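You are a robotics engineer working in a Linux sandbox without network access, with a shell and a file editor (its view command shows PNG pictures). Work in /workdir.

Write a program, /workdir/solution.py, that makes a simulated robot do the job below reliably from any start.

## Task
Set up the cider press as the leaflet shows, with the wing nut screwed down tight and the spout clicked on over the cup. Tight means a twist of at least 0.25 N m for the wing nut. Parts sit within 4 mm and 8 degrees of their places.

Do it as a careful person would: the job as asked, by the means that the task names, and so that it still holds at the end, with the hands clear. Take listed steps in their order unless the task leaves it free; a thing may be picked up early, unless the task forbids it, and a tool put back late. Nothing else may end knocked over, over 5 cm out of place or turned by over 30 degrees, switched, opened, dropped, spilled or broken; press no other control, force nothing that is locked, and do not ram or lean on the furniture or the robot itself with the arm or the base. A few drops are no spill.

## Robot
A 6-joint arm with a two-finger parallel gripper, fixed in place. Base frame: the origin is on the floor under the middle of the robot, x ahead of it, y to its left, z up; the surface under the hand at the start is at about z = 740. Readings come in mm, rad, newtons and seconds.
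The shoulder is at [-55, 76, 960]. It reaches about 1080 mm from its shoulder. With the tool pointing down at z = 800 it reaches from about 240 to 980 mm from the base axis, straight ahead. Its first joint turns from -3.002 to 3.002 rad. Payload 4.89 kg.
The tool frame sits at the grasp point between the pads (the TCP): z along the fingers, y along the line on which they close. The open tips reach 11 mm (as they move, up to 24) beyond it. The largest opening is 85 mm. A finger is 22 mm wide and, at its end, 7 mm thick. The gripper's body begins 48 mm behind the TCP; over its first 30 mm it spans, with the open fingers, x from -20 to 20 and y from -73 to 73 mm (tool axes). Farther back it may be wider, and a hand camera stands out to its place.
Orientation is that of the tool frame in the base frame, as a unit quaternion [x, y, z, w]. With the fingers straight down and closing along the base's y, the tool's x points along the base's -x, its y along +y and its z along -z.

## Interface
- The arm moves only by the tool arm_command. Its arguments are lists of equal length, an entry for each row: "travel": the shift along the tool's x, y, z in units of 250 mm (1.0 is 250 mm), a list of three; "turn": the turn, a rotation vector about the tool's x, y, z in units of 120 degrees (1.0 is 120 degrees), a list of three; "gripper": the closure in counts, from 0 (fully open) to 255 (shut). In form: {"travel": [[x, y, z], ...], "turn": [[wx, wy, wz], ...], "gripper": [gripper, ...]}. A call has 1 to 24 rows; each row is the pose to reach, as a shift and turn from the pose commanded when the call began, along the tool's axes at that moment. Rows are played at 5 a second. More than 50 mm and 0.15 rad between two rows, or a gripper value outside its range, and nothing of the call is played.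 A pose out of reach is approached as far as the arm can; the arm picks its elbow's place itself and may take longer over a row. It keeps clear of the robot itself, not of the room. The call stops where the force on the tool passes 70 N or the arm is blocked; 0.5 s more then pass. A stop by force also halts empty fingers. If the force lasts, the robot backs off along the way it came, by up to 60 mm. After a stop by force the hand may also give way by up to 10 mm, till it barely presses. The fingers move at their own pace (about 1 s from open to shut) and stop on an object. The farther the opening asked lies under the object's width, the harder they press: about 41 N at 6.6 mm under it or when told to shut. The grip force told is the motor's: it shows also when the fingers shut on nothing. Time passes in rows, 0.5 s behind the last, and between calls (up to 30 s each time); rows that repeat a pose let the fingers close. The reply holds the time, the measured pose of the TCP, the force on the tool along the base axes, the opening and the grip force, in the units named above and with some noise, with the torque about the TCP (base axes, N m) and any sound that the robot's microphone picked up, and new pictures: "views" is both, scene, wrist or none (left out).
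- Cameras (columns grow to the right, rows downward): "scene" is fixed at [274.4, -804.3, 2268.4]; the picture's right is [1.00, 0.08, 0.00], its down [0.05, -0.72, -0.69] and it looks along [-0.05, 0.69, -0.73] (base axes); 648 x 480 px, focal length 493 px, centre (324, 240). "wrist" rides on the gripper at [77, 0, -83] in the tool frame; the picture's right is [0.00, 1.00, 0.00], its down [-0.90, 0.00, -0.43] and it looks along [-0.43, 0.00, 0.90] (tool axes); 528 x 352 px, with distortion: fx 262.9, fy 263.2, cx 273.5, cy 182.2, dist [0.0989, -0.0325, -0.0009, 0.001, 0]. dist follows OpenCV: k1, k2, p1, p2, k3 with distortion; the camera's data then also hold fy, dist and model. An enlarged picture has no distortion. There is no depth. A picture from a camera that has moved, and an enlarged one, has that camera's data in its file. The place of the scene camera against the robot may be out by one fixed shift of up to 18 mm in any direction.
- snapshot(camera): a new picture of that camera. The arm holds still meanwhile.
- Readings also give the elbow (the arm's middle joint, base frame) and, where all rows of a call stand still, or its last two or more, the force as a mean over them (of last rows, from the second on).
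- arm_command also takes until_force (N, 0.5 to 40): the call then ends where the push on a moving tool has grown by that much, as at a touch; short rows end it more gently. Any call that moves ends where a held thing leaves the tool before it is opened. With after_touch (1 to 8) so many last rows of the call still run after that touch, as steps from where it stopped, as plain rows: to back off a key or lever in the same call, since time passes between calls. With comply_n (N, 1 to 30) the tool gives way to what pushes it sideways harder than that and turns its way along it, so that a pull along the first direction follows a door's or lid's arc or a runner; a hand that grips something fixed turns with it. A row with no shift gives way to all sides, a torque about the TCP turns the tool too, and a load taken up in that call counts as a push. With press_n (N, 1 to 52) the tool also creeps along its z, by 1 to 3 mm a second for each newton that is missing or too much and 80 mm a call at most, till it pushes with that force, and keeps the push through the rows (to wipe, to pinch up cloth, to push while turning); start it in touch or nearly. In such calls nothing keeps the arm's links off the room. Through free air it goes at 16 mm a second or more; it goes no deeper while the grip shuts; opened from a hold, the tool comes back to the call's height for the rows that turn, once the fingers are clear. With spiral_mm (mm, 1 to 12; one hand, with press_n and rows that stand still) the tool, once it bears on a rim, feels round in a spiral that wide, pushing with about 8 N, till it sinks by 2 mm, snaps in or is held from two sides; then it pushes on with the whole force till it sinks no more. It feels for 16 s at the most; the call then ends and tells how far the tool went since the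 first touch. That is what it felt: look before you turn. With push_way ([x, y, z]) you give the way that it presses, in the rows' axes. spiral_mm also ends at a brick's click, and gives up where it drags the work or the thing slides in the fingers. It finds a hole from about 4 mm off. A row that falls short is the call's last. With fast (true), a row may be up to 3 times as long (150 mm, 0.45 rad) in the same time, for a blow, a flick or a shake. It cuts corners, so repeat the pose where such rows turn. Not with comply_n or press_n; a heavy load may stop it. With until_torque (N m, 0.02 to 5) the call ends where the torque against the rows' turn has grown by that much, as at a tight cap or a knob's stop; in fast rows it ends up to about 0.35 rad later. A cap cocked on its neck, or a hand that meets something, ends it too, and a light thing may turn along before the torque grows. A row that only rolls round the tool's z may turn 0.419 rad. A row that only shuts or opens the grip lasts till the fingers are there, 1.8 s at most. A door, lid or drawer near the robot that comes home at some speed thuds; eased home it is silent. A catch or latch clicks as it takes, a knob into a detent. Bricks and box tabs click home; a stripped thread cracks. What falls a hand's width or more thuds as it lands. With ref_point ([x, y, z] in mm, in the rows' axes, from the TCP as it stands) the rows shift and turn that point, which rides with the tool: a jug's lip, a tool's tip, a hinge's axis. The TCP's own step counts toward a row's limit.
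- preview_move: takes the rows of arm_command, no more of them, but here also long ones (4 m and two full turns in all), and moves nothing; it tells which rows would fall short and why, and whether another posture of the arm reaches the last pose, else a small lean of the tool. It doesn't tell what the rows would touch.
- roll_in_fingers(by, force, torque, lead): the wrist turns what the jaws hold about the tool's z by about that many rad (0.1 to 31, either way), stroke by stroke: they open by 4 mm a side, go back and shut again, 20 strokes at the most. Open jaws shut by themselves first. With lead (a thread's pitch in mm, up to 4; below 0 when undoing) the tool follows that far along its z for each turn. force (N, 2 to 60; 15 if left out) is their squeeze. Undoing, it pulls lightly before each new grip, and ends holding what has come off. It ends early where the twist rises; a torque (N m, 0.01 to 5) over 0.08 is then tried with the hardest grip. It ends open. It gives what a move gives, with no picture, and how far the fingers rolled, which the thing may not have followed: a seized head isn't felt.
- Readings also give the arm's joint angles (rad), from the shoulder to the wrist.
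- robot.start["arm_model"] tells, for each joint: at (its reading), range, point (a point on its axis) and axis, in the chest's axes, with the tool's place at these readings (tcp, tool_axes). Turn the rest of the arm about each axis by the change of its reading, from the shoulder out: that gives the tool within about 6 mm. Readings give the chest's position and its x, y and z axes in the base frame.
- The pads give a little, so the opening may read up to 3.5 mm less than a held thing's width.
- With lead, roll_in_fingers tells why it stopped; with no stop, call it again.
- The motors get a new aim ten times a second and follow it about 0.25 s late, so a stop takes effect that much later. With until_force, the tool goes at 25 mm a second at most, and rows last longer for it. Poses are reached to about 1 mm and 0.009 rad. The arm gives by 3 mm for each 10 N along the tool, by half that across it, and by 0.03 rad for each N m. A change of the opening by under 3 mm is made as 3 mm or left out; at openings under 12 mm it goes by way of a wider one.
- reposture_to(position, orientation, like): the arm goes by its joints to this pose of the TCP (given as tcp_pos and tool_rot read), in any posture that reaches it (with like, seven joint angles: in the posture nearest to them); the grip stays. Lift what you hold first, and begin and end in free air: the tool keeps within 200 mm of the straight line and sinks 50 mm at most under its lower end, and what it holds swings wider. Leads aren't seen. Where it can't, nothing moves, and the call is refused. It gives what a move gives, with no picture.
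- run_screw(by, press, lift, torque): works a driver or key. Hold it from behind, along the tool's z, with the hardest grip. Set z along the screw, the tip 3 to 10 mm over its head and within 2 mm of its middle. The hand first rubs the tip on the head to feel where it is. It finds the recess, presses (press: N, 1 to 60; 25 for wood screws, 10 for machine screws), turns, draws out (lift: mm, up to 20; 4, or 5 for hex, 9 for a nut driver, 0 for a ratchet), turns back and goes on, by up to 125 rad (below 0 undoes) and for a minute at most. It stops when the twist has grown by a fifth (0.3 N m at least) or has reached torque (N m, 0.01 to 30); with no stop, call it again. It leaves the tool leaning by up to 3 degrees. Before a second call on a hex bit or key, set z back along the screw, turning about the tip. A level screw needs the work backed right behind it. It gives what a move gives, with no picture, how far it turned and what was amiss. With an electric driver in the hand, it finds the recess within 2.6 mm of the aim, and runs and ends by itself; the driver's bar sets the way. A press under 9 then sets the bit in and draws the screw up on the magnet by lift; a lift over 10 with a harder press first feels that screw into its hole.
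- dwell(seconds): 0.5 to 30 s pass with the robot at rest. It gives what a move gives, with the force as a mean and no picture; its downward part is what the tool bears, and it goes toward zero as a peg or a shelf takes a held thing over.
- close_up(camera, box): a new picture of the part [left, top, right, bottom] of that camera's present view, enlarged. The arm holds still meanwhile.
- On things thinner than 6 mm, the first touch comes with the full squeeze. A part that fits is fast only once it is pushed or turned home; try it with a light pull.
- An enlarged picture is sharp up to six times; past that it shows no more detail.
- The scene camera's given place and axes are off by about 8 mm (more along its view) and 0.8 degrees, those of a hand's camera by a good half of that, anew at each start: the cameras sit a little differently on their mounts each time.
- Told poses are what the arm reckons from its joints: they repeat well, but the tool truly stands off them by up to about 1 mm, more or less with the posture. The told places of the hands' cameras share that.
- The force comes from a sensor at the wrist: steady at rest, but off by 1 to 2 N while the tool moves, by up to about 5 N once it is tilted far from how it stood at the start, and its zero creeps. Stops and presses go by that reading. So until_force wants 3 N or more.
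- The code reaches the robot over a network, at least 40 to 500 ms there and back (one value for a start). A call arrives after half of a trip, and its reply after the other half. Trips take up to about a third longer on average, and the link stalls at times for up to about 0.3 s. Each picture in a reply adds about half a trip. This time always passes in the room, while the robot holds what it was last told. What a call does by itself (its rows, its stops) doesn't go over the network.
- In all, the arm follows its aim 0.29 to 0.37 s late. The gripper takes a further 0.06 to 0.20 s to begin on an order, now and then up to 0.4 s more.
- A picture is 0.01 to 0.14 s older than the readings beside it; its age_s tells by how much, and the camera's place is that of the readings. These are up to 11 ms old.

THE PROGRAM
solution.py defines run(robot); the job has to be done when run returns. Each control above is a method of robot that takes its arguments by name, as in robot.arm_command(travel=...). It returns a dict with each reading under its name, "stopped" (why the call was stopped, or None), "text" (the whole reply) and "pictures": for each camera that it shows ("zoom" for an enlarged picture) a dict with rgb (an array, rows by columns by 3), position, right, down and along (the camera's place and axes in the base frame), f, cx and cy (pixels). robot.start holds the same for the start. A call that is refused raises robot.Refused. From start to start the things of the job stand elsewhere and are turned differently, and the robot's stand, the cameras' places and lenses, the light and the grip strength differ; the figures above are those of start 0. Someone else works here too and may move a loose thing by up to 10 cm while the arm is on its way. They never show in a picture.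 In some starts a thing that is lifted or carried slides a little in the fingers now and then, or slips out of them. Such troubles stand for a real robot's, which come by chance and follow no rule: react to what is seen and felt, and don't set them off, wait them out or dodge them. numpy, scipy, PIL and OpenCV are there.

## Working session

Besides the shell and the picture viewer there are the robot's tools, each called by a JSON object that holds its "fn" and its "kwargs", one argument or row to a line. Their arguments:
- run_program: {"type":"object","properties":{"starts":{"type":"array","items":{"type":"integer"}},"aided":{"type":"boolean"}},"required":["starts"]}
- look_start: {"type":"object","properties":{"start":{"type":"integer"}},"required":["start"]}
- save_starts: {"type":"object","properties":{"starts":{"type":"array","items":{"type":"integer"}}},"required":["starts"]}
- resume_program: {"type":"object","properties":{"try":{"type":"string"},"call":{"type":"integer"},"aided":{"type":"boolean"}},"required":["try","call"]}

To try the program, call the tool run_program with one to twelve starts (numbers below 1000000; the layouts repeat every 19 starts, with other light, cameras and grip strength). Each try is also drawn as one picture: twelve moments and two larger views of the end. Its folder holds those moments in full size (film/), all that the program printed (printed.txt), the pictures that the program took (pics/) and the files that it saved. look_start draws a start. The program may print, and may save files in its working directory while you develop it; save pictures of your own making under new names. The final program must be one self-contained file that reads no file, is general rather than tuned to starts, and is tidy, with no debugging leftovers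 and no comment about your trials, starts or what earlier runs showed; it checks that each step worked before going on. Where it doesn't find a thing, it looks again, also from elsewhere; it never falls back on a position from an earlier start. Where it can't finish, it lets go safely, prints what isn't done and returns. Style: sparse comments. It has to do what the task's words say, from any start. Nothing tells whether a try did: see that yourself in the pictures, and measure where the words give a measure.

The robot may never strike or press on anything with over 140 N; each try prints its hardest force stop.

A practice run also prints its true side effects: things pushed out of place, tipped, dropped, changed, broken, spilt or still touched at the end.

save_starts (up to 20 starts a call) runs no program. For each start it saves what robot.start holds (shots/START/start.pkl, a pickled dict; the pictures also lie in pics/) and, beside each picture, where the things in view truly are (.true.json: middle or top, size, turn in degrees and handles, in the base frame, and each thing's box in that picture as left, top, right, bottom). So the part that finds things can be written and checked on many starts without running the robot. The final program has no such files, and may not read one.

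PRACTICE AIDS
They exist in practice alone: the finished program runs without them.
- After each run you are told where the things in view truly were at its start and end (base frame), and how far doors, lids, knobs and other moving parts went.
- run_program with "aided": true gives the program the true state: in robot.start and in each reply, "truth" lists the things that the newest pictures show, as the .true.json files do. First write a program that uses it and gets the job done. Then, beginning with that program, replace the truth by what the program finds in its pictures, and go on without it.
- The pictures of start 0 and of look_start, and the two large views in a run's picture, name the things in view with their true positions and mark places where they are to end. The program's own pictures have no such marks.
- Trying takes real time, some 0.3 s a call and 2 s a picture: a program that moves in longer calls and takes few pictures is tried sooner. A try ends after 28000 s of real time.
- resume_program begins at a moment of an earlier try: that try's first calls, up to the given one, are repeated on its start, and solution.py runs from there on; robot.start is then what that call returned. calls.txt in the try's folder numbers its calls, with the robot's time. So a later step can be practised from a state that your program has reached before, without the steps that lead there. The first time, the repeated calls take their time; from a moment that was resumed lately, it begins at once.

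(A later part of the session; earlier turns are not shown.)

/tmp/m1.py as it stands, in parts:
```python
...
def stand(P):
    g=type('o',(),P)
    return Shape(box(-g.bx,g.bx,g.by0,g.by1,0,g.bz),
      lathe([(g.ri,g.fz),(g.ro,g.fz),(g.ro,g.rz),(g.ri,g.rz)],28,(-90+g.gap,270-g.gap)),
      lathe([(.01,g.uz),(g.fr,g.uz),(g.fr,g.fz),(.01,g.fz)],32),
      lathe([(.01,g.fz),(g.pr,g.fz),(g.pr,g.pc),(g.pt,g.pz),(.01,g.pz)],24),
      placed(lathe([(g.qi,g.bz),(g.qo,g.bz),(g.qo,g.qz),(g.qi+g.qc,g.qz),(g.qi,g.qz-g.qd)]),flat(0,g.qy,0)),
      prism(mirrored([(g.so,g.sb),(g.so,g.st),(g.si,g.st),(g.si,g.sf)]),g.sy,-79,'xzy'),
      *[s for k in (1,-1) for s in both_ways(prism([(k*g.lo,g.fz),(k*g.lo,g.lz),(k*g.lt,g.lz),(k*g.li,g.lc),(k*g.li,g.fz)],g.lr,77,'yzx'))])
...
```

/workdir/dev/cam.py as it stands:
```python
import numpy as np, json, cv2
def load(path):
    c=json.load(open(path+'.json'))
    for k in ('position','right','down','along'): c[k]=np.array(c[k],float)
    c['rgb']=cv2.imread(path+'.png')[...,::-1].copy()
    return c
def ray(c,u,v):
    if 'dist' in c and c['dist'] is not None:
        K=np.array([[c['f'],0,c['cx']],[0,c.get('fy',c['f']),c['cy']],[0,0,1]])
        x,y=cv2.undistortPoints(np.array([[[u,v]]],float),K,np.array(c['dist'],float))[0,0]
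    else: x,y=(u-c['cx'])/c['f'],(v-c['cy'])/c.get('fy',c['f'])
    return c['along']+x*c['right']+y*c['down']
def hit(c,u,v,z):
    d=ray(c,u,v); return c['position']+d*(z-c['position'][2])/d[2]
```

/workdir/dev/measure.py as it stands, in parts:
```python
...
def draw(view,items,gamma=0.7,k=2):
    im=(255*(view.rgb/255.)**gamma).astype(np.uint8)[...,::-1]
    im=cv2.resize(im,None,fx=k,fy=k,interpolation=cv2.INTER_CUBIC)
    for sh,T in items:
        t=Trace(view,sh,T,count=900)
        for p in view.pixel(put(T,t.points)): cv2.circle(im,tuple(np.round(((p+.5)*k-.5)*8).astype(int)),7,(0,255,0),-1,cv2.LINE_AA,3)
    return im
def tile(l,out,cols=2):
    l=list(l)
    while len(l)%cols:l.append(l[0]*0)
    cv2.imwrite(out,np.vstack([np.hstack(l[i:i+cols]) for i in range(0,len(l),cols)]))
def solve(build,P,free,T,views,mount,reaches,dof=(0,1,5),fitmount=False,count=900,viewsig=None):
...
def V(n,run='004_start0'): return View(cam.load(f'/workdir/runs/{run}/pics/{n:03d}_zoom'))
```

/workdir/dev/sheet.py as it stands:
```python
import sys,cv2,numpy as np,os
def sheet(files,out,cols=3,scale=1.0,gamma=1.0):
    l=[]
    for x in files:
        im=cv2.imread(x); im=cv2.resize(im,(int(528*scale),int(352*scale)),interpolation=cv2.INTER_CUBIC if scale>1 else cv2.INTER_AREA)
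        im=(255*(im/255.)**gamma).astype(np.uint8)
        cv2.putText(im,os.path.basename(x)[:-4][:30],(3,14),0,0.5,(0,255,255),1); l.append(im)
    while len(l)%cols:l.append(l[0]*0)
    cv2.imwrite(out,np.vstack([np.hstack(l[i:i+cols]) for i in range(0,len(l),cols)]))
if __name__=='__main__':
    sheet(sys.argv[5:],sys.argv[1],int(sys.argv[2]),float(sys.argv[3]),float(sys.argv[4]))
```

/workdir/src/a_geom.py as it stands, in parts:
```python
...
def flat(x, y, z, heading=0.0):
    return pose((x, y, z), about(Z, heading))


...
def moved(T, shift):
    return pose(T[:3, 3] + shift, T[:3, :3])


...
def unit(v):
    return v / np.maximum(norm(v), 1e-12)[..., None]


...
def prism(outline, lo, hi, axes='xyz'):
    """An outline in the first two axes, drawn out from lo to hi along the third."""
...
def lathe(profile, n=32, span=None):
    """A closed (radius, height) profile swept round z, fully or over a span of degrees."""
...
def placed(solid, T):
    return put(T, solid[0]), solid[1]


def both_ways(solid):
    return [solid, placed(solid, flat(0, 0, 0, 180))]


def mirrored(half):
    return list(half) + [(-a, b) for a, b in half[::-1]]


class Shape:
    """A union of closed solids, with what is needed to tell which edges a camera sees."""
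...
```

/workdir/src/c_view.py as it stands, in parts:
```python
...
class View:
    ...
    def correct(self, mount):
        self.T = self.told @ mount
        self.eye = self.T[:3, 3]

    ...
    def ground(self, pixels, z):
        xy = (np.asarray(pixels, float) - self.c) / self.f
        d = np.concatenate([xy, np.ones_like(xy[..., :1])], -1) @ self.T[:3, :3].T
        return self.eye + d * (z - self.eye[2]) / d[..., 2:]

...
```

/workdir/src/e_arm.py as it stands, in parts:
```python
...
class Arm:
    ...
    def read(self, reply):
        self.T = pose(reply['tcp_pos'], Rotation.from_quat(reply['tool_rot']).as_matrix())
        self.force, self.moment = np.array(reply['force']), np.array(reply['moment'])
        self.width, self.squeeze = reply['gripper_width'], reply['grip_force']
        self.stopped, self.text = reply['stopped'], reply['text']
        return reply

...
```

```bash
cd /workdir; python3 - <<'E'
s=open('/tmp/m1.py').read()
i=s.index("P=dict("); 
s=s[:i]+"""P=dict(bx=90,by0=-159,by1=89,bz=12,ri=76,ro=80.5,fr=80,rz=83.5,fz=67.5,uz=62,gap=11.25,pr=7,pc=218,pt=4.5,pz=223.5,qi=22.5,qo=28,qz=16,qc=1,qd=1.5,qy=-126,so=18,si=15,sb=58,st=78,sf=63,sy=-94,lo=13,lt=10,li=8,lz=83.5,lc=78,lr=64)
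T=flat(638,341,740,-45)@flat(-1,-1,0)
R='006_start0'
vs=[V(n,R) for n in (5,10,17,24,30,35,41,49,55,61,62,67,68,73,78,84,85,90,91,96,97)]
import pickle; m=pickle.load(open('/tmp/mount.pkl','rb'))
if __name__=='__main__':
    P,T,m=solve(stand,P,['ri','ro','rz','qi','qo','qy','pz'],T,vs[:8],m,[2,2,2,2,1.5,1.5,1,1,1],fitmount=True)
    P,T,m=solve(stand,P,[k for k in P if k not in ('bx',)],T,vs,m,[1.5,1.5,1.5,1.5,1,1,1,1,1,1,.7,.7,.7,.5,.5,.5,.5],fitmount=True,viewsig=0.5,count=2000)
    pickle.dump((P,T,m),open('/tmp/stand.pkl','wb'))
    tile([draw(vs[i],[(stand(P),T)]) for i in (5,9,10,20)],'/workdir/pics/a.png')
"""
s=s.replace(",28,(-90",",30,(-90")
open('/tmp/m1.py','w').write(s)
E
sed -i 's/count=900)$/count=2500)/' dev/measure.py; time python3 /tmp/m1.py
```

```text
score [0.45 0.43 0.42 0.42 0.46 0.48 0.43 0.48]
T [636.48 340.49 740.  ] -45.08896091197921 1.7075472925031877e-06
{'ri': 75.96, 'ro': 77.94, 'rz': 83.41, 'qi': 22.59, 'qo': 28.08, 'qy': -124.93, 'pz': 223.58}
mount [-3.71 -0.18 -6.17] [ 0.36 -0.12 -0.33]
score [0.53 0.52 0.5  0.53 0.55 0.51 0.49 0.59 0.44 0.47 0.4  0.4  0.35 0.44 0.42 0.37 0.5  0.39 0.55 0.42 0.52]
T [636.14 340.58 740.  ] -44.953319944263995 2.561320938754782e-06
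{'by0': -158.28, 'by1': 90.03, 'bz': 11.69, 'ri': 76.3, 'ro': 78.04, 'fr': 80.15, 'rz': 83.12, 'fz': 66.99, 'uz': 61.92, 'gap': 11.36, 'pr': 7.03, 'pc': 218.81, 'pt': 4.57, 'pz': 223.34, 'qi': 23.83, 'qo': 28.31, 'qz': 16.77, 'qc': -0.73, 'qd': 1.8, 'qy': -124.29, 'so': 17.88, 'si': 14.94, 'sb': 57.66, 'st': 77.0, 'sf': 63.12, 'sy': -94.09, 'lo': 13.13, 'lt': 9.46, 'li': 7.18, 'lz': 83.11, 'lc': 78.84, 'lr': 66.04}
mount [-3.99 -0.22 -5.98] [ 0.39 -0.08 -0.41]
[[ 0.1   0.1  -0.33  0.05  0.02 -0.05 -0.26 -0.14  0.34 -0.04 -0.17 -0.12  0.08  0.11  0.1   0.06  0.08 -0.05 -0.11  0.06  0.17]
 [ 0.34  0.33  0.21 -0.    0.06  0.21 -0.    0.26 -0.27 -0.31 -0.14 -0.1   0.13  0.05 -0.03 -0.13 -0.31 -0.06 -0.09 -0.07 -0.09]
 [ 0.1  -0.04 -0.03 -0.07  0.13 -0.19  0.11  0.06 -0.04 -0.11 -0.06 -0.06  0.1  -0.04  0.12 -0.04 -0.32  0.03  0.05  0.24 -0.09]]
real	0m12.736s
user	0m20.673s
sys	0m0.128s
```

View /workdir/pics/a.png

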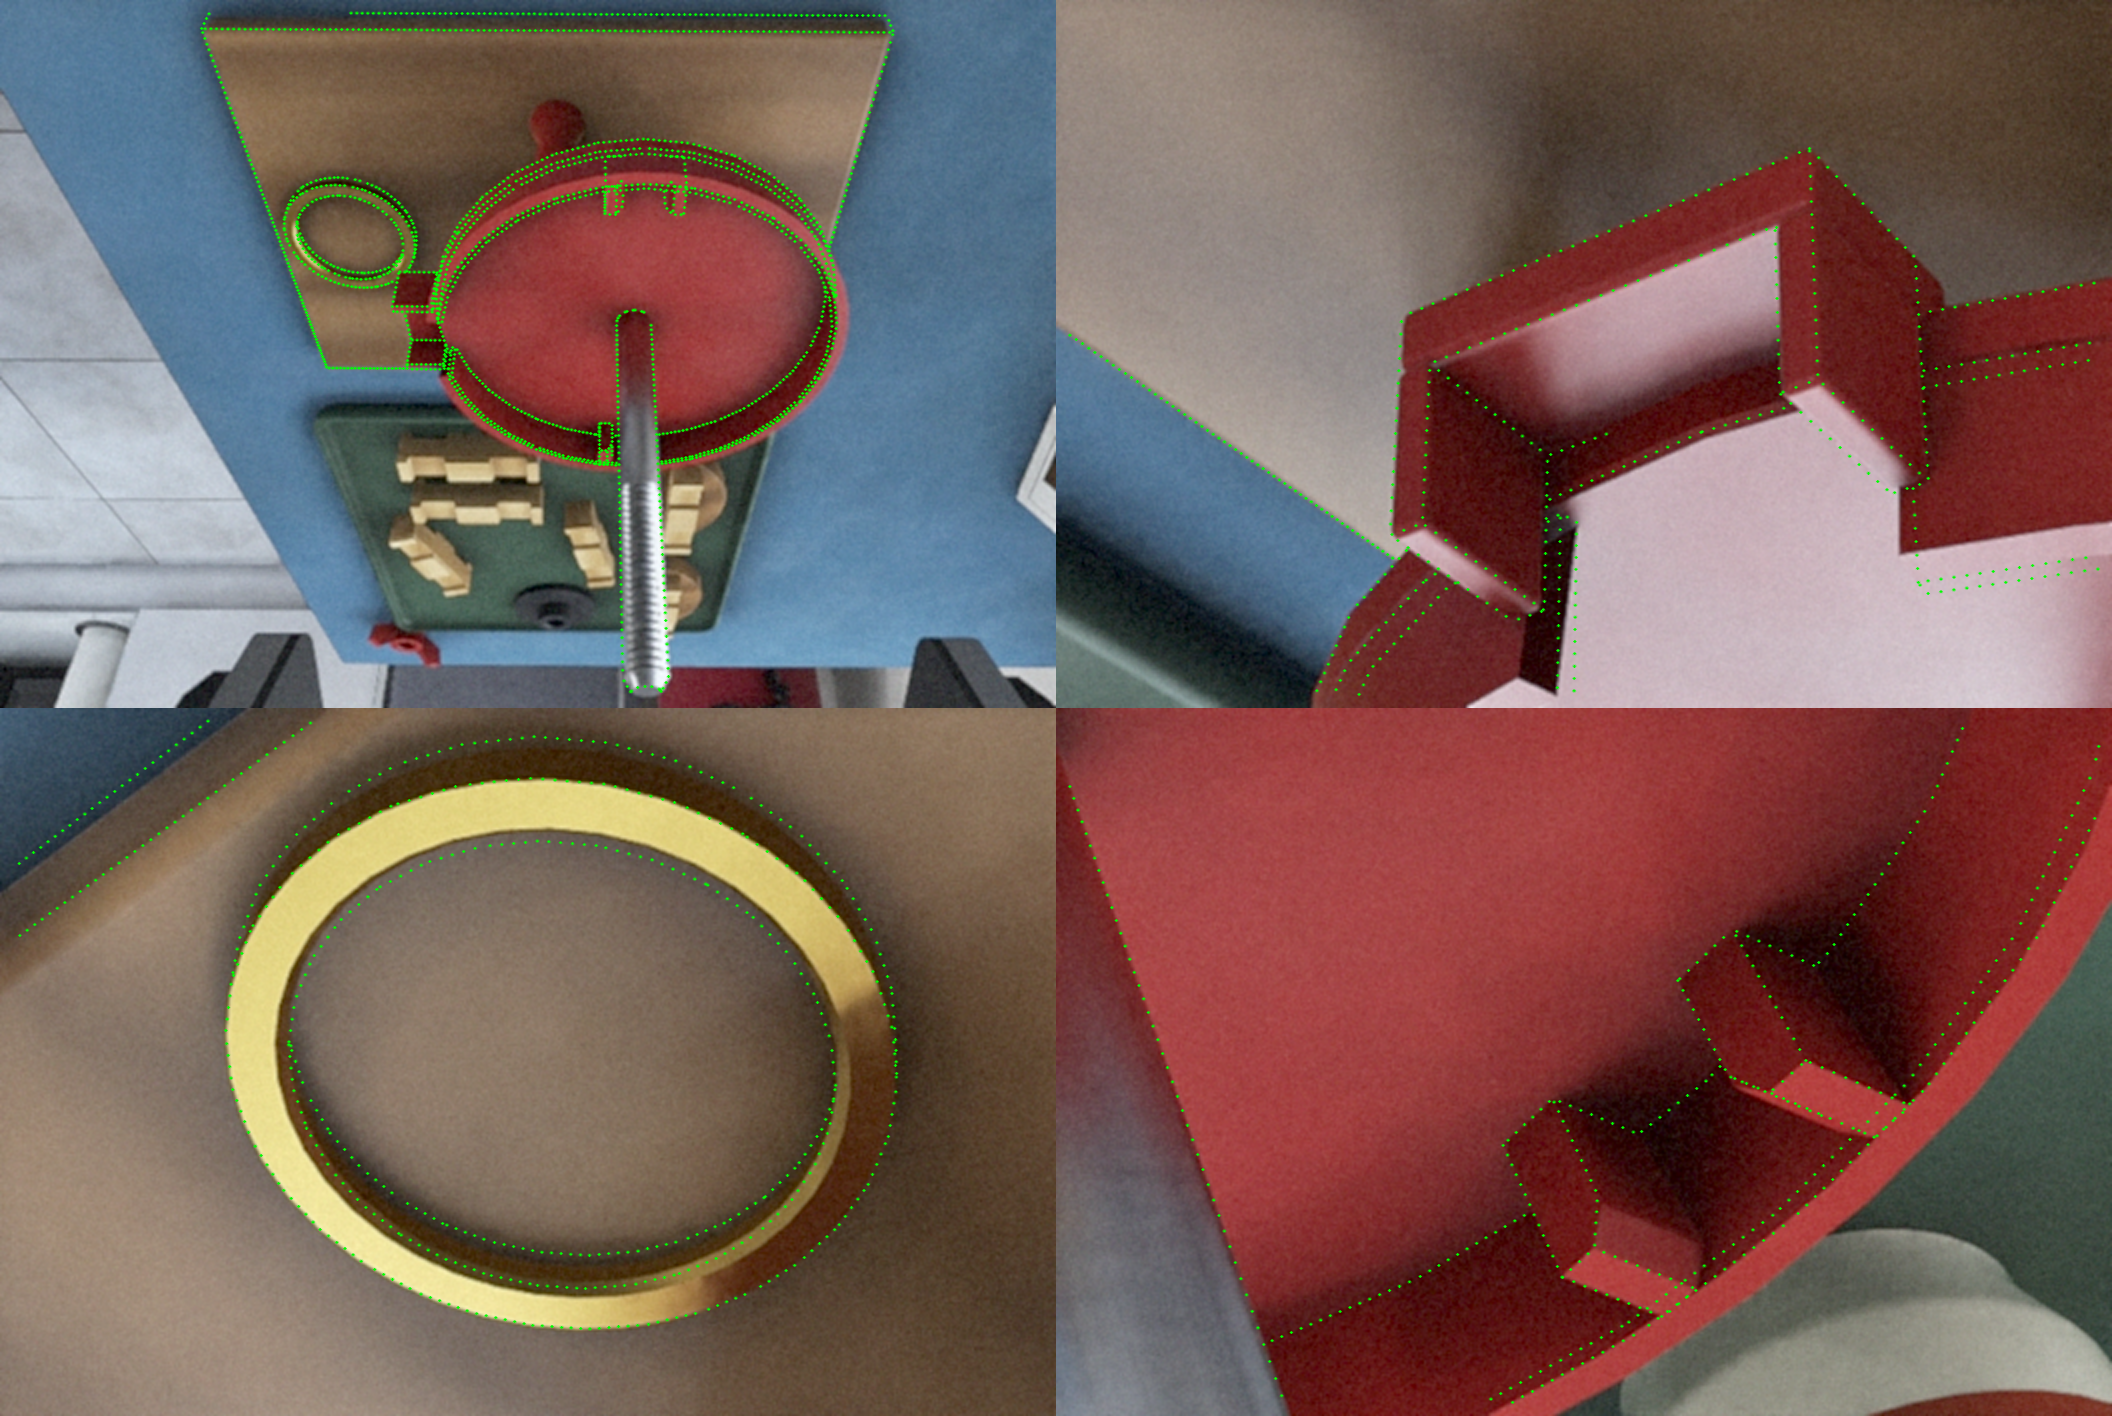

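```bash
cd /workdir; python3 - <<'E'
s=open('/tmp/m1.py').read()
i=s.index("if __name__"); 
s=s[:i]+"""if __name__=='__main__':
    P,T,m=pickle.load(open('/tmp/stand.pkl','rb'))
    P.update(ri=78,ro=83,fr=82.5,fz=68,uz=63,rz=84,lz=84,qi=23,qc=1,qd=1.5,bz=12,qz=16.5,st=78)
    P,T,m=solve(stand,P,[k for k in P if k not in ('bx',)],T,vs,m,[1,1,1,1,1,1,.7,.7,.7,.5,.5,.5,.5,.5,.5,.4,.4,.4],fitmount=True,viewsig=0.5,count=2000)
    pickle.dump((P,T,m),open('/tmp/stand2.pkl','wb'))
    tile([draw(vs[i],[(stand(P),T)]) for i in (1,9,10,20)],'/workdir/pics/a.png')
"""
open('/tmp/m1.py','w').write(s)
E
python3 /tmp/m1.py
```

```text
score [0.59 0.62 0.59 0.66 0.49 0.52 0.52 0.63 0.41 0.51 0.46 0.44 0.57 0.48 0.5  0.42 0.56 0.5  0.58 0.43 0.56]
T [636.13 340.64 740.  ] -44.96840079037782 3.306651113363206e-06
{'by0': -158.15, 'by1': 89.98, 'bz': 11.87, 'ri': 78.08, 'ro': 82.32, 'fr': 82.26, 'rz': 83.16, 'fz': 68.52, 'uz': 63.43, 'gap': 11.24, 'pr': 7.03, 'pc': 218.85, 'pt': 4.56, 'pz': 223.4, 'qi': 23.35, 'qo': 28.19, 'qz': 17.39, 'qc': 0.9, 'qd': 3.34, 'qy': -124.32, 'so': 17.78, 'si': 14.94, 'sb': 57.81, 'st': 77.41, 'sf': 63.27, 'sy': -94.19, 'lo': 13.14, 'lt': 9.46, 'li': 7.15, 'lz': 83.07, 'lc': 80.03, 'lr': 66.05}
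mount [-4.03 -0.12 -5.94] [ 0.4  -0.07 -0.41]
[[ 0.13  0.11 -0.31  0.03  0.02 -0.06 -0.21 -0.16  0.23  0.03  0.04 -0.15  0.05 -0.    0.06  0.14  0.07 -0.03 -0.13  0.03  0.12]
 [ 0.41  0.37  0.25  0.07  0.1   0.12  0.02  0.32 -0.18 -0.36 -0.11 -0.07 -0.17  0.05 -0.04 -0.2  -0.29 -0.11 -0.04 -0.07 -0.07]
 [ 0.01 -0.09 -0.04 -0.01  0.12 -0.23  0.12  0.02  0.03 -0.07  0.11 -0.09  0.08 -0.08  0.09 -0.02 -0.3   0.04  0.14  0.18 -0.08]]
```

View /workdir/pics/a.png

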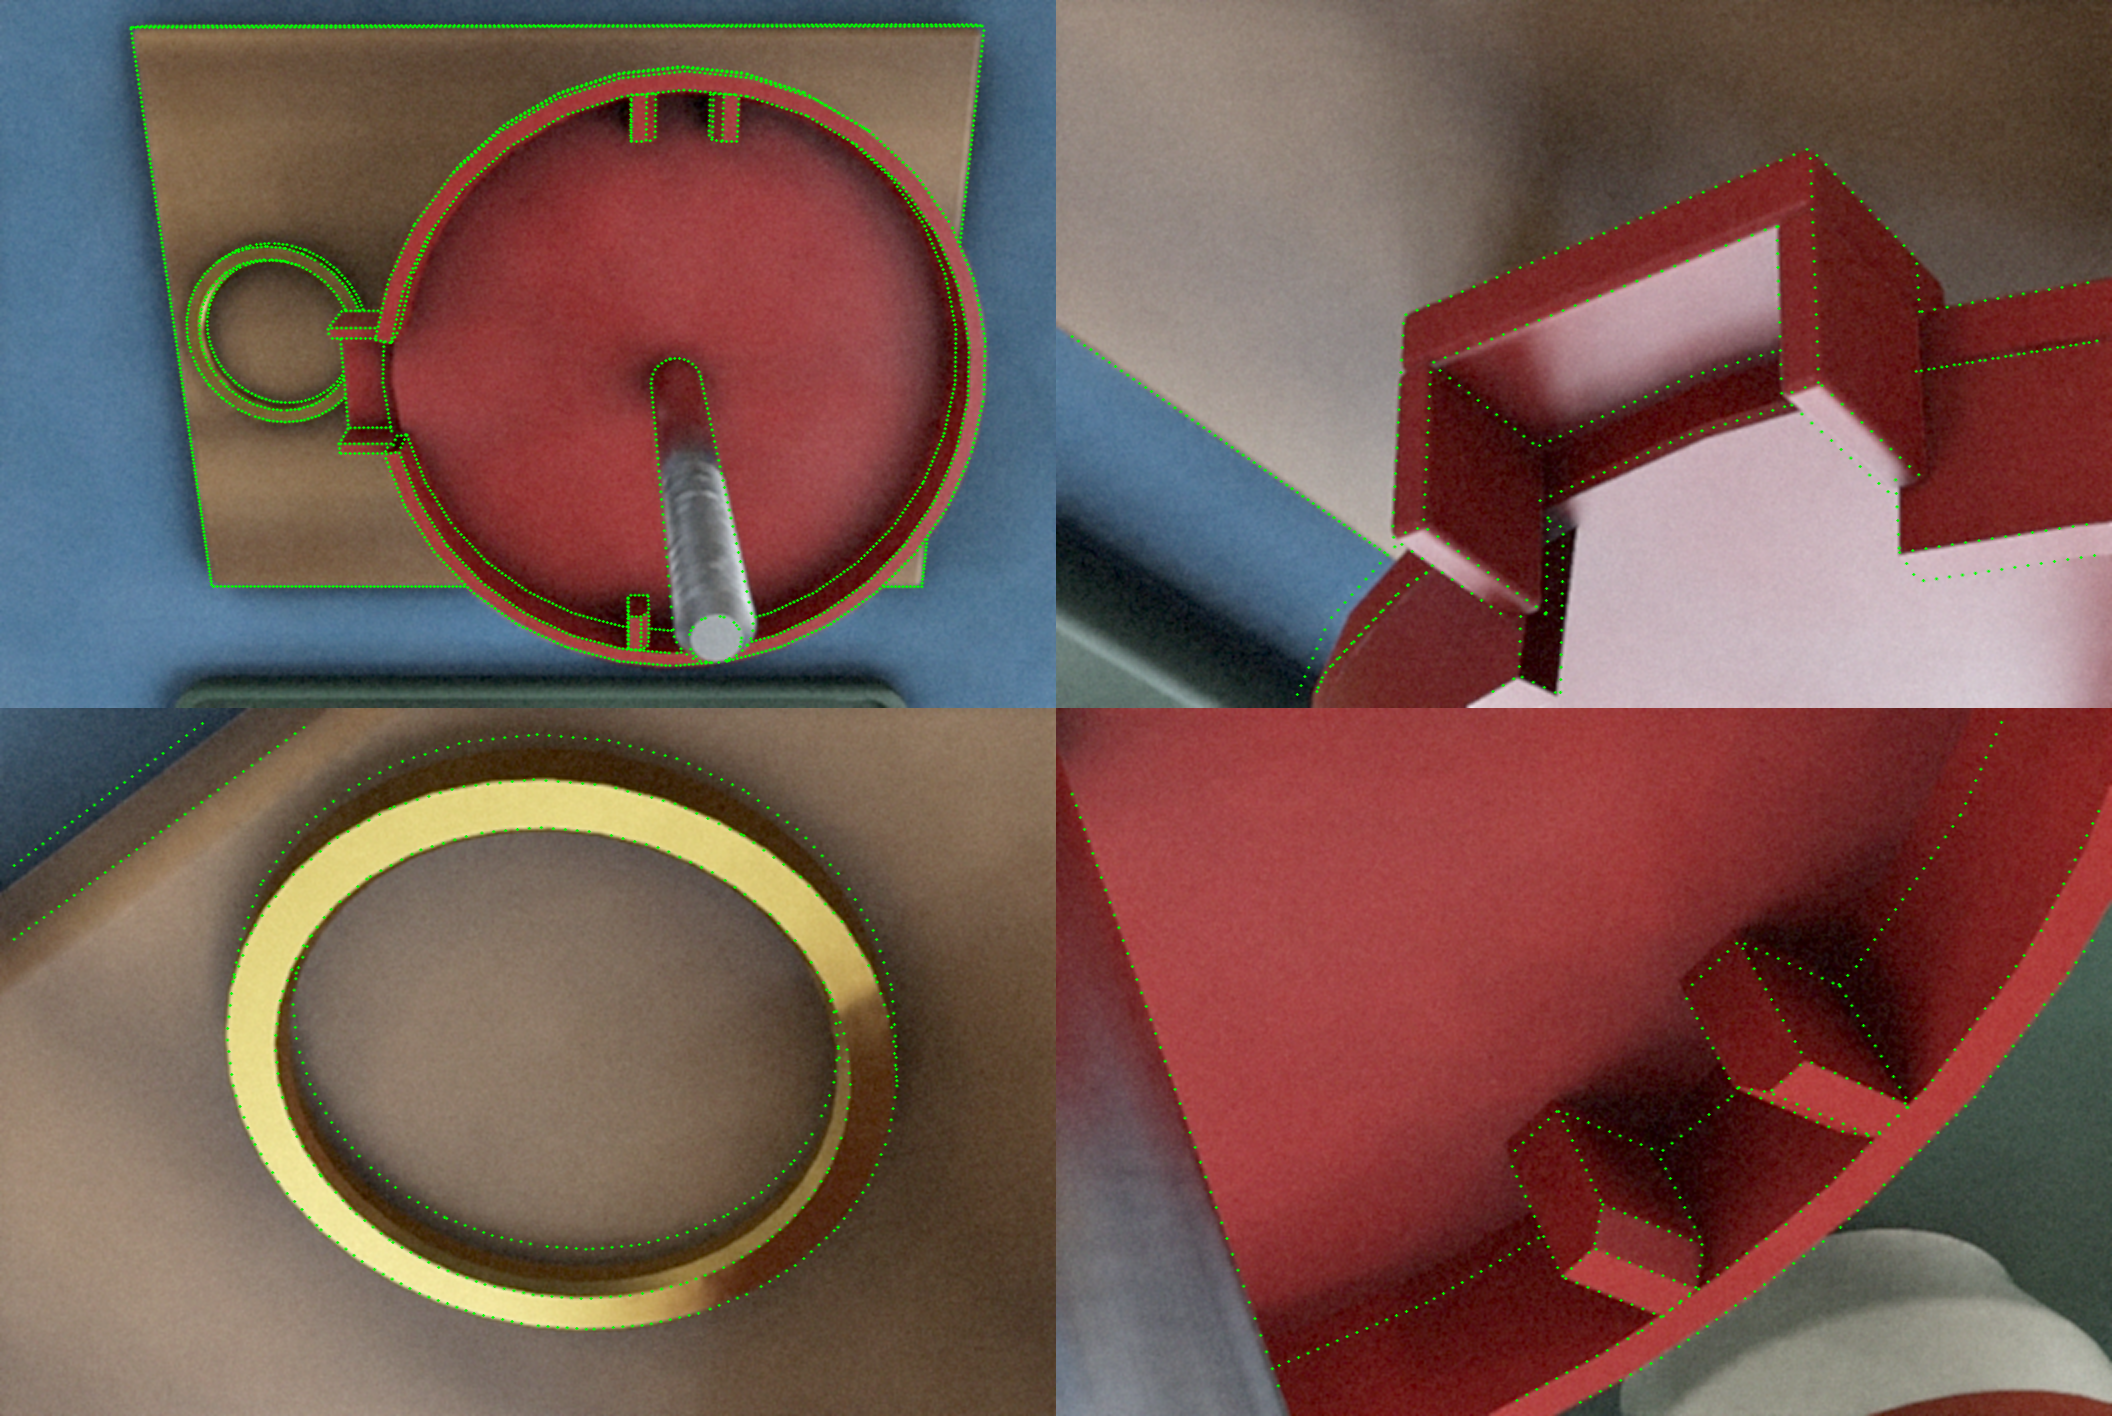

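```bash
cd /workdir; cat > /tmp/m2.py <<'E'
exec(open('/workdir/dev/measure.py').read())
import pickle; m=pickle.load(open('/tmp/stand2.pkl','rb'))[2]
def pt(n,u,v,z,T):
    w=V(n); w.correct(m); return put(inv(T),w.ground([u%528-.5,v%352-.5],z))
def tri(T,*obs):
    A=np.zeros((3,3));b=np.zeros(3)
    for n,u,v in obs:
        w=V(n); w.correct(m); d=unit(w.ground([u%528-.5,v%352-.5],0)-w.eye); M=np.eye(3)-np.outer(d,d); A+=M; b+=M@w.eye
    return put(inv(T),np.linalg.solve(A,b))
if __name__=='__main__':
    T=flat(746,50,746,-24)
    print('block');
    for p in ((73,134),(105,134),(114,136),(221,137),(357,139),(460,141),(473,140),(506,141),(501,236),(74,229)): print(pt(138,*p,768,T))
    print(tri(T,(138,73,134),(142,600,183)),tri(T,(138,221,137),(142,751,184)),tri(T,(138,114,136),(142,640,170)),tri(T,(138,216,137),(142,746,171)))
    T=flat(818,228,746,-45); print('board')
    print(tri(T,(123,82,1149),(128,598,1165)),tri(T,(123,484,1154),(128,1028,1168)),tri(T,(123,117,1171),(128,641,1224)),tri(T,(123,448,1250),(128,974,1281)),tri(T,(123,230,1173),(128,757,1225)),tri(T,(123,144,1174),(128,670,1213)),tri(T,(123,280,1321),(128,812,1292)))
    T=flat(270,487,746,22); print('spout')
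    print(tri(T,(94,259,436),(99,788,420),(104,1243,522)),tri(T,(94,216,483),(99,742,459),(104,1290,555)),tri(T,(94,210,522),(99,739,571),(104,1327,637)),tri(T,(94,226,635),(99,757,648),(104,1433,629)),tri(T,(94,381,635),(99,899,649),(104,1445,521)),tri(T,(94,370,483),(99,902,459)))
    T=flat(822,-89,740,-3); print('nut')
    print(tri(T,(160,1136,511),(165,82,921)),tri(T,(160,1197,512),(165,143,934)),tri(T,(160,1276,514),(165,220,899)),tri(T,(160,1556,555),(165,492,950),(170,797,724)),tri(T,(160,1345,533),(165,288,908),(170,814,904)))
    for p in ((1345,455),(1345,611),(1300,534),(1306,534)): print(pt(160,*p,760,T))
    T=flat(872,45,746,-45); print('pp')
    print(tri(T,(151,283,542),(156,810,560)),tri(T,(151,283,531),(156,810,508)))
    for p,z in (((140,531),752),((426,531),752),((219,542),766),((346,542),766),((245,542),766),((321,542),766)): print(pt(151,*p,z,T))
    T=flat(421,414,746,-45); print('drain')
    print(tri(T,(84,803,176),(89,1332,191)),tri(T,(84,803,173),(89,1332,155)))
    for p,z in (((650,171),749),((957,171),749),((776,176),766),((831,176),766),((782,176),766),((825,176),766),((665,173),749),((693,173),749),((720,173),749),((747,173),749)): print(pt(84,*p,z,T))
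    T=flat(552,511,746,-45); print('cup')
    for p,z in (((679,886),786),((943,886),786),((694,886),786),((731,886),750),((709,886),765)): print(pt(114,*p,z,T))
    T=flat(412,582,746,-45); print('basket')
    print(tri(T,(68,800,1233),(73,1329,1253),(79,273,199)),tri(T,(68,696,1218),(73,1227,1266)),tri(T,(68,783,1085),(73,1310,1171)))
    for p,z in (((658,1217),821),((674,1217),821),((696,1218),821),((696,1250),821),((659,1253),821),((943,1217),821),((774,1233),806),((827,1233),806)): print(pt(68,*p,z,T))
E
python3 /tmp/m2.py; python3 dev/sheet.py pics/a.png 2 2 0.6 runs/004_start0/pics/{073,079,119,165}_zoom.png
```

```text
block
[ 39.33 -10.19  22.  ]
[ 33.24 -10.25  22.  ]
[31.54 -9.89 22.  ]
[11.19 -9.87 22.  ]
[-14.63  -9.72  22.  ]
[-34.17  -9.51  22.  ]
[-36.63  -9.72  22.  ]
[-42.88  -9.59  22.  ]
[-42.7    8.41  22.  ]
[39.44  7.82 22.  ]
[ 39.34 -10.21  21.36] [11.07 -9.91 20.89] [ 32.19 -10.05  17.45] [ 12.18 -10.03  17.41]
board
[ 50.19 -23.85  13.44] [-52.45 -23.78  13.51] [ 39.02 -17.57  27.23] [-41.57   0.41  27.33] [ 11.85 -17.41  27.16] [ 32.92 -17.18  22.86] [-1.39 19.83 12.67]
spout
[  4.18 -18.05   1.98] [12.03 -9.69  2.06] [12.1  -2.63 22.53] [ 9.43 15.86 22.84] [-15.95  15.67  23.09] [-15.51 -10.11   2.47]
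nut
[35.39 -4.66 25.2 ] [24.29 -4.53 28.03] [10.92 -4.42 19.53] [-40.56   0.3   23.36] [-1.69 -0.8  18.06]
[ -1.5 -15.   20. ]
[-1.8  13.08 20.  ]
[ 6.53 -0.86 20.  ]
[ 5.44 -0.87 20.  ]
pp
[-1.5  -1.95 18.74] [-1.74 -2.22  1.66]
[ 20.31 -27.1    6.  ]
[-24.49  21.85   6.  ]
[  7.96 -12.52  20.  ]
[-11.09   8.28  20.  ]
[ 4.05 -8.26 20.  ]
[-7.34  4.19 20.  ]
drain
[-0.76 -2.61 17.17] [-0.91 -3.73 -2.67]
[61.45 -4.15  3.  ]
[-63.3   -4.92   3.  ]
[ 9.59 -2.56 20.  ]
[-11.14  -2.69  20.  ]
[ 7.33 -2.58 20.  ]
[-8.88 -2.68 20.  ]
[55.36 -3.38  3.  ]
[43.97 -3.45  3.  ]
[32.98 -3.52  3.  ]
[22.   -3.59  3.  ]
cup
[26.83 -1.93 40.  ]
[-28.39  -2.2   40.  ]
[23.69 -1.95 40.  ]
[18.3 -1.7  4. ]
[22.39 -1.79 19.  ]
basket
[-0.42 -1.86 56.61] [43.74 -8.56 71.95] [  7.07 -60.87  76.09]
[58.8  -8.86 75.  ]
[52.14 -8.87 75.  ]
[43.01 -8.47 75.  ]
[43.35  4.77 75.  ]
[58.92  6.04 75.  ]
[-59.65  -9.03  75.  ]
[11.26 -2.31 60.  ]
[-12.41  -2.35  60.  ]
```

View /workdir/pics/a.png

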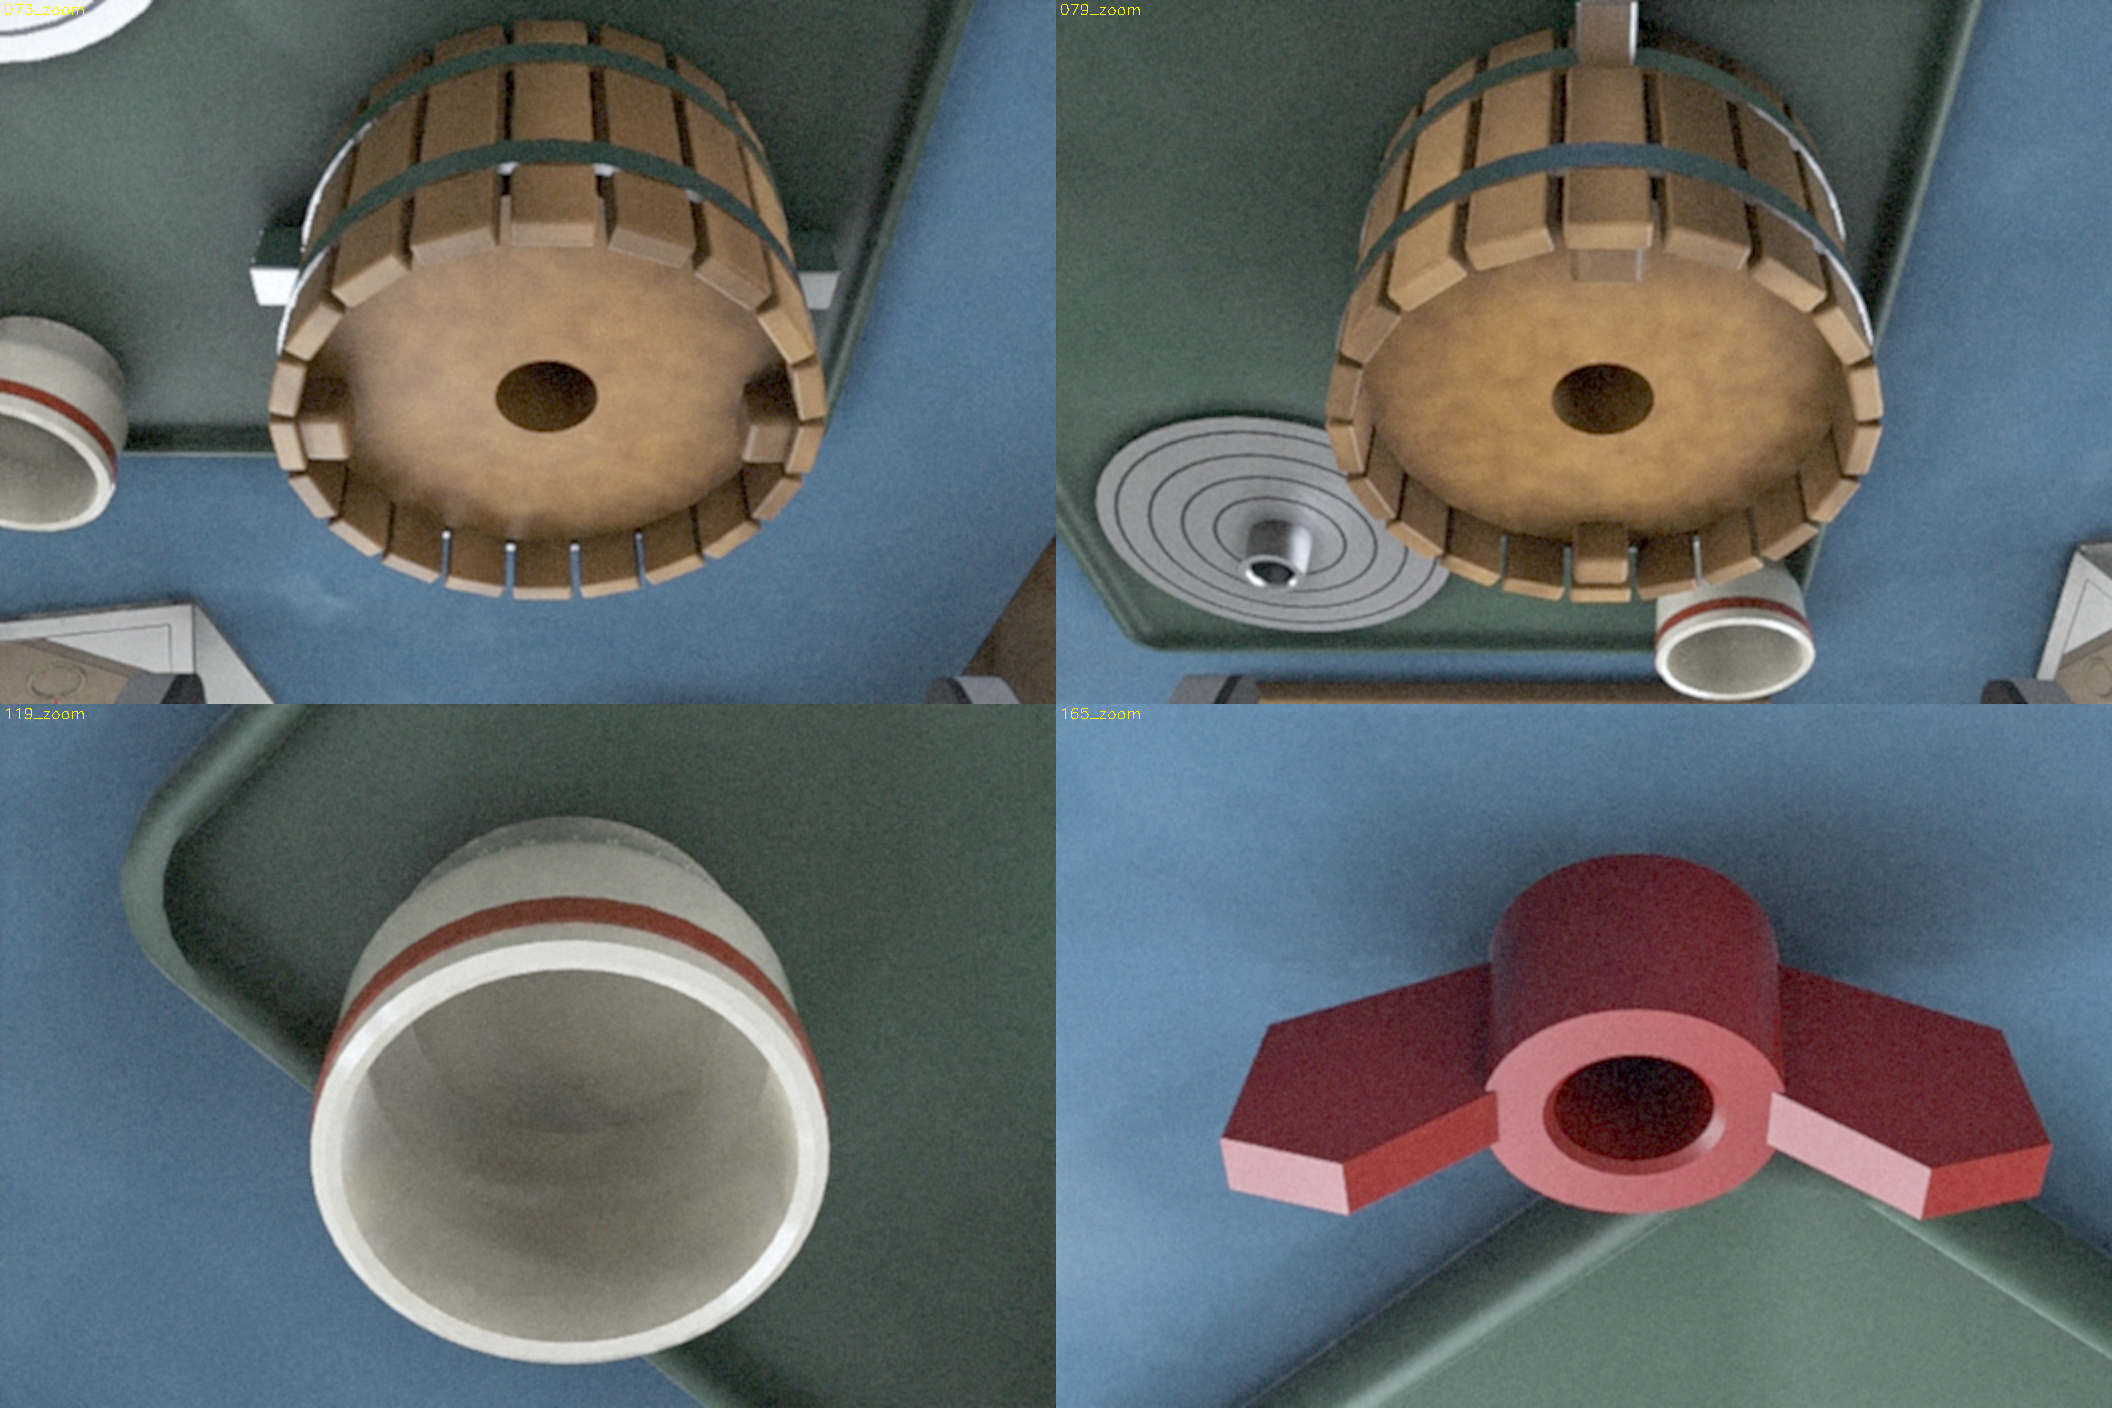

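```bash
cd /workdir; cat > /tmp/m3.py <<'E'
exec(open('/workdir/dev/measure.py').read())
import pickle; m=pickle.load(open('/tmp/stand2.pkl','rb'))[2]
O=lambda P:type('o',(),P)
def block(P):
    g=O(P); top=[(g.a,g.h),(g.b,g.h-g.d),(g.c,g.h-g.d),(g.e,g.h),(g.l,g.h)]
    half=top+[(x,g.h-z) for x,z in top[::-1]]
    return Shape(prism(mirrored(half),-g.w,g.w,'xzy'))
def board(P):
    g=O(P); a0=np.arcsin(g.ch/g.R); a=np.linspace(a0,np.pi-a0,21)
    half=[(g.a,g.h),(g.b,g.h-g.d),(g.c,g.h-g.d),(g.e,g.h),(g.l,g.h),(g.l,g.t)]
    return Shape(prism(list(zip(g.R*np.cos(a),g.R*np.sin(a))),0,g.t),prism(mirrored(half),g.y0,g.y1,'xzy'))
def spout(P):
    g=O(P)
    return Shape(prism(mirrored([(g.n,g.y0),(g.w,g.y1),(g.w,g.y3)]),0,g.t),box(g.wi,g.w,g.y2,g.y3,g.t,g.h),box(-g.w,-g.wi,g.y2,g.y3,g.t,g.h))
def nut(P):
    g=O(P)
    return Shape(lathe([(g.ri,0),(g.ro,0),(g.ro,g.h),(g.rc,g.h),(g.ri,g.hc)],24),*both_ways(prism([(g.x0,g.z0),(g.x1,g.z1),(g.x2,g.z2),(g.x3,g.z3),(g.x0,g.h)],-g.w,g.w,'xzy')))
def hubbed(P):
    g=O(P)
    return Shape(lathe([(g.ri,0),(g.R,0),(g.R,g.t),(g.ro,g.t),(g.ro,g.h),(g.rc,g.h),(g.ri,g.hc)],40))
def cup(P):
    g=O(P)
    return Shape(lathe([(.01,0),(g.r0,0),(g.r0,g.z0),(g.r1,g.z1),(g.r2,g.z2),(g.r2+.05,g.h),(g.ri,g.h),(g.rf,g.zf),(.01,g.zf)],32))
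def basket(P):
    g=O(P)
    return Shape(*[placed(box(g.ri,g.ro,-g.w,g.w,0,g.h),flat(0,0,0,18*i)) for i in range(20)],lathe([(g.rh,1),(g.ri,1),(g.ri,g.p),(g.rh,g.p)],20),
      *both_ways(box(g.k,g.ri,-g.kw,g.kw,g.p,g.kz)),*both_ways(box(g.ro,g.l,-g.lw,g.lw,g.l0,g.l1)))
o=np.array([-1.8,-.8,0])
J={'block':(block,dict(a=13,b=14,c=34,e=35,l=41,h=22,d=4,w=9),flat(746,50,746,-24),(138,142,147),['h']),
'board':(board,dict(a=13,b=14,c=34,e=35,l=40.3,h=28,d=4,t=14,R=52,ch=8,y0=14.3,y1=32.3),flat(818,228,746,-45)@flat(0,-30,0),(123,128,133),['h']),
'spout':(spout,dict(n=6,w=14,y0=-17.5,y1=-9,y2=-2,y3=17,t=3,wi=11,h=24),flat(270,487,746,22),(94,99,104,109),['h','y3']),
'nut':(nut,dict(ri=7.2,ro=14,h=19.5,rc=8.3,hc=18.5,x0=12.5,z0=4,x1=33,z1=14,x2=37.5,z2=25,x3=26.5,z3=29,w=3.5),flat(822,-89,740,-3),(160,165,170),['z3']),
'pp':(hubbed,dict(ri=7.6,R=33,t=6,ro=14,h=20,rc=8.5,hc=19),flat(872,45,746,-45),(151,156),['h']),
'drain':(hubbed,dict(ri=7.8,R=61.5,t=3,ro=10.3,h=20,rc=8.5,hc=19),flat(421,414,746,-45),(84,89,79),['h']),
'cup':(cup,dict(r0=21.5,z0=5,r1=26,z1=18,r2=27.5,z2=30,h=40,ri=24.3,rf=18.3,zf=4),flat(552,511,746,-45),(114,119,73),['h']),
'basket':(basket,dict(ri=53,ro=59,w=7.5,h=75,rh=12,p=57,k=44,kw=6.5,kz=72,l=74,lw=6.3,l0=3,l1=18),flat(412,582,746,-45),(68,73,79),['h']),
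}
ims=[]
for k in sys.argv[1:]:
    f,P,T,ns,fix=J[k]; print('==',k); vs=[V(n) for n in ns]; T=moved(T,o)
    P,T,_=solve(f,P,[],T,vs,m,[2,2,1.5,1.5,1,1],dof=(0,1,2,5))
    P,T,_=solve(f,P,[x for x in P if x not in fix],T,vs,m,[1.5,1.5,1,1,1,1,.7,.7,.7,.5,.5,.4,.4],dof=(0,1,2,5),viewsig=.4)
    ims+=[draw(v,[(f(P),T)],k=1.3) for v in vs[:3]]
    if len(vs)<3: ims.append(ims[-1]*0)
tile(ims,'/workdir/pics/a.png',3)
E
sed -i 's/),7,(0,255,0)/),5,(0,255,0)/; s/count=2500)$/count=500)/' dev/measure.py; python3 /tmp/m3.py block board spout nut | grep -v mount; cp pics/a.png pics/b.png;  python3 /tmp/m3.py pp drain cup basket | grep -v mount
```

```text
== block
score [0.38 0.59 0.44]
T [744.05  50.   745.38] -24.382574529025494 8.537736462515939e-07
{}
score [0.87 0.73 0.88]
T [744.09  50.08 745.39] -24.392083580829553 1.2074182697257333e-06
{'a': 12.94, 'b': 14.06, 'c': 34.13, 'e': 35.23, 'l': 41.27, 'd': 4.14, 'w': 9.17}
[[-0.01 -0.09  0.1 ]
 [-0.   -0.09  0.09]
 [-0.12  0.15 -0.02]]
== board
score [0.31 0.5  0.5 ]
T [794.82 206.57 745.34] -44.95961638768143 0.0
{}
score [0.86 0.57 0.77]
T [794.54 206.21 745.18] -44.97739866158763 1.7075472925031877e-06
{'a': 12.95, 'b': 14.09, 'c': 34.17, 'e': 35.24, 'l': 40.37, 'd': 4.04, 't': 13.47, 'R': 52.53, 'ch': 8.24, 'y0': 14.78, 'y1': 33.13}
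[[-0.04  0.01  0.02]
 [ 0.33 -0.27 -0.06]
 [-0.08  0.08  0.  ]]
== spout
score [0.27 0.45 0.32 0.33]
T [268.45 485.78 745.42] 22.189696915697265 1.2074182697257333e-06
{}
score [0.52 0.51 0.48 0.52]
T [268.48 485.84 745.19] 22.159079877628574 1.2074182697257333e-06
{'n': 6.13, 'w': 14.01, 'y0': -17.41, 'y1': -9.42, 'y2': -1.91, 't': 3.18, 'wi': 11.09}
[[-0.18  0.11 -0.19  0.26]
 [ 0.13 -0.01 -0.   -0.12]
 [-0.01  0.04  0.05 -0.08]]
== nut
score [0.31 0.35 0.41]
T [820.18 -89.6  739.58] -3.136596197347 1.4787793334710982e-06
{}
score [0.71 0.68 0.67]
T [820.24 -89.55 739.08] -3.0873952877976096 2.091309789151873e-06
{'ri': 7.42, 'ro': 14.26, 'h': 19.93, 'rc': 8.48, 'hc': 18.9, 'x0': 12.57, 'z0': 2.25, 'x1': 34.5, 'z1': 14.6, 'x2': 37.23, 'z2': 25.94, 'x3': 26.12, 'w': 3.59}
[[ 0.02 -0.03  0.  ]
 [ 0.1  -0.09 -0.01]
 [-0.03 -0.08  0.12]]
== pp
score [0.56 0.33]
T [869.75  44.5  745.89] -44.679947679452304 8.537736462515939e-07
{}
score [0.8  0.67]
T [869.86  44.5  745.26] -44.794514691655564 2.4148365394514667e-06
{'ri': 7.65, 'R': 33.14, 't': 6.89, 'ro': 14.07, 'rc': 8.75, 'hc': 19.11}
[[ 0.03 -0.03]
 [ 0.05 -0.05]
 [ 0.02 -0.02]]
== drain
score [0.36 0.39 0.41]
T [418.57 412.75 748.04] -45.20054086823255 1.2074182697257333e-06
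{}
score [0.84 0.79 0.56]
T [418.97 413.09 749.5 ] -45.03697324589752 2.091309789151873e-06
{'ri': 7.95, 'R': 62.48, 't': 0.09, 'ro': 10.84, 'rc': 8.85, 'hc': 17.17}
[[-0.07  0.12 -0.05]
 [-0.15  0.1   0.05]
 [ 0.15 -0.01 -0.14]]
== cup
score [0.31 0.45 0.65]
T [550.59 510.51 745.76] -44.906009555365685 8.537736462515939e-07
{}
score [0.91 0.8  0.67]
T [550.62 510.64 745.7 ] -45.001125787989345 1.7075472925031877e-06
{'r0': 22.09, 'z0': 7.56, 'r1': 26.65, 'z1': 16.43, 'r2': 27.7, 'z2': 31.06, 'ri': 24.43, 'rf': 19.11, 'zf': 4.9}
[[ 0.02  0.03 -0.05]
 [-0.08  0.01  0.08]
 [-0.16  0.18 -0.02]]
== basket
score [0.28 0.34 0.32]
T [410.13 581.26 746.  ] -44.961309789423176 1.2074182697257333e-06
{}
score [0.63 0.53 0.51]
T [410.78 581.57 744.98] -44.904725699305054 1.9090959104164224e-06
{'ri': 54.23, 'ro': 59.95, 'w': 7.7, 'rh': 11.96, 'p': 56.52, 'k': 44.6, 'kw': 7.05, 'kz': 72.32, 'l': 73.97, 'lw': 6.19, 'l0': 2.78, 'l1': 19.63}
[[ 0.08 -0.02 -0.05]
 [-0.02  0.03 -0.01]
 [-0.07  0.07 -0.01]]
```

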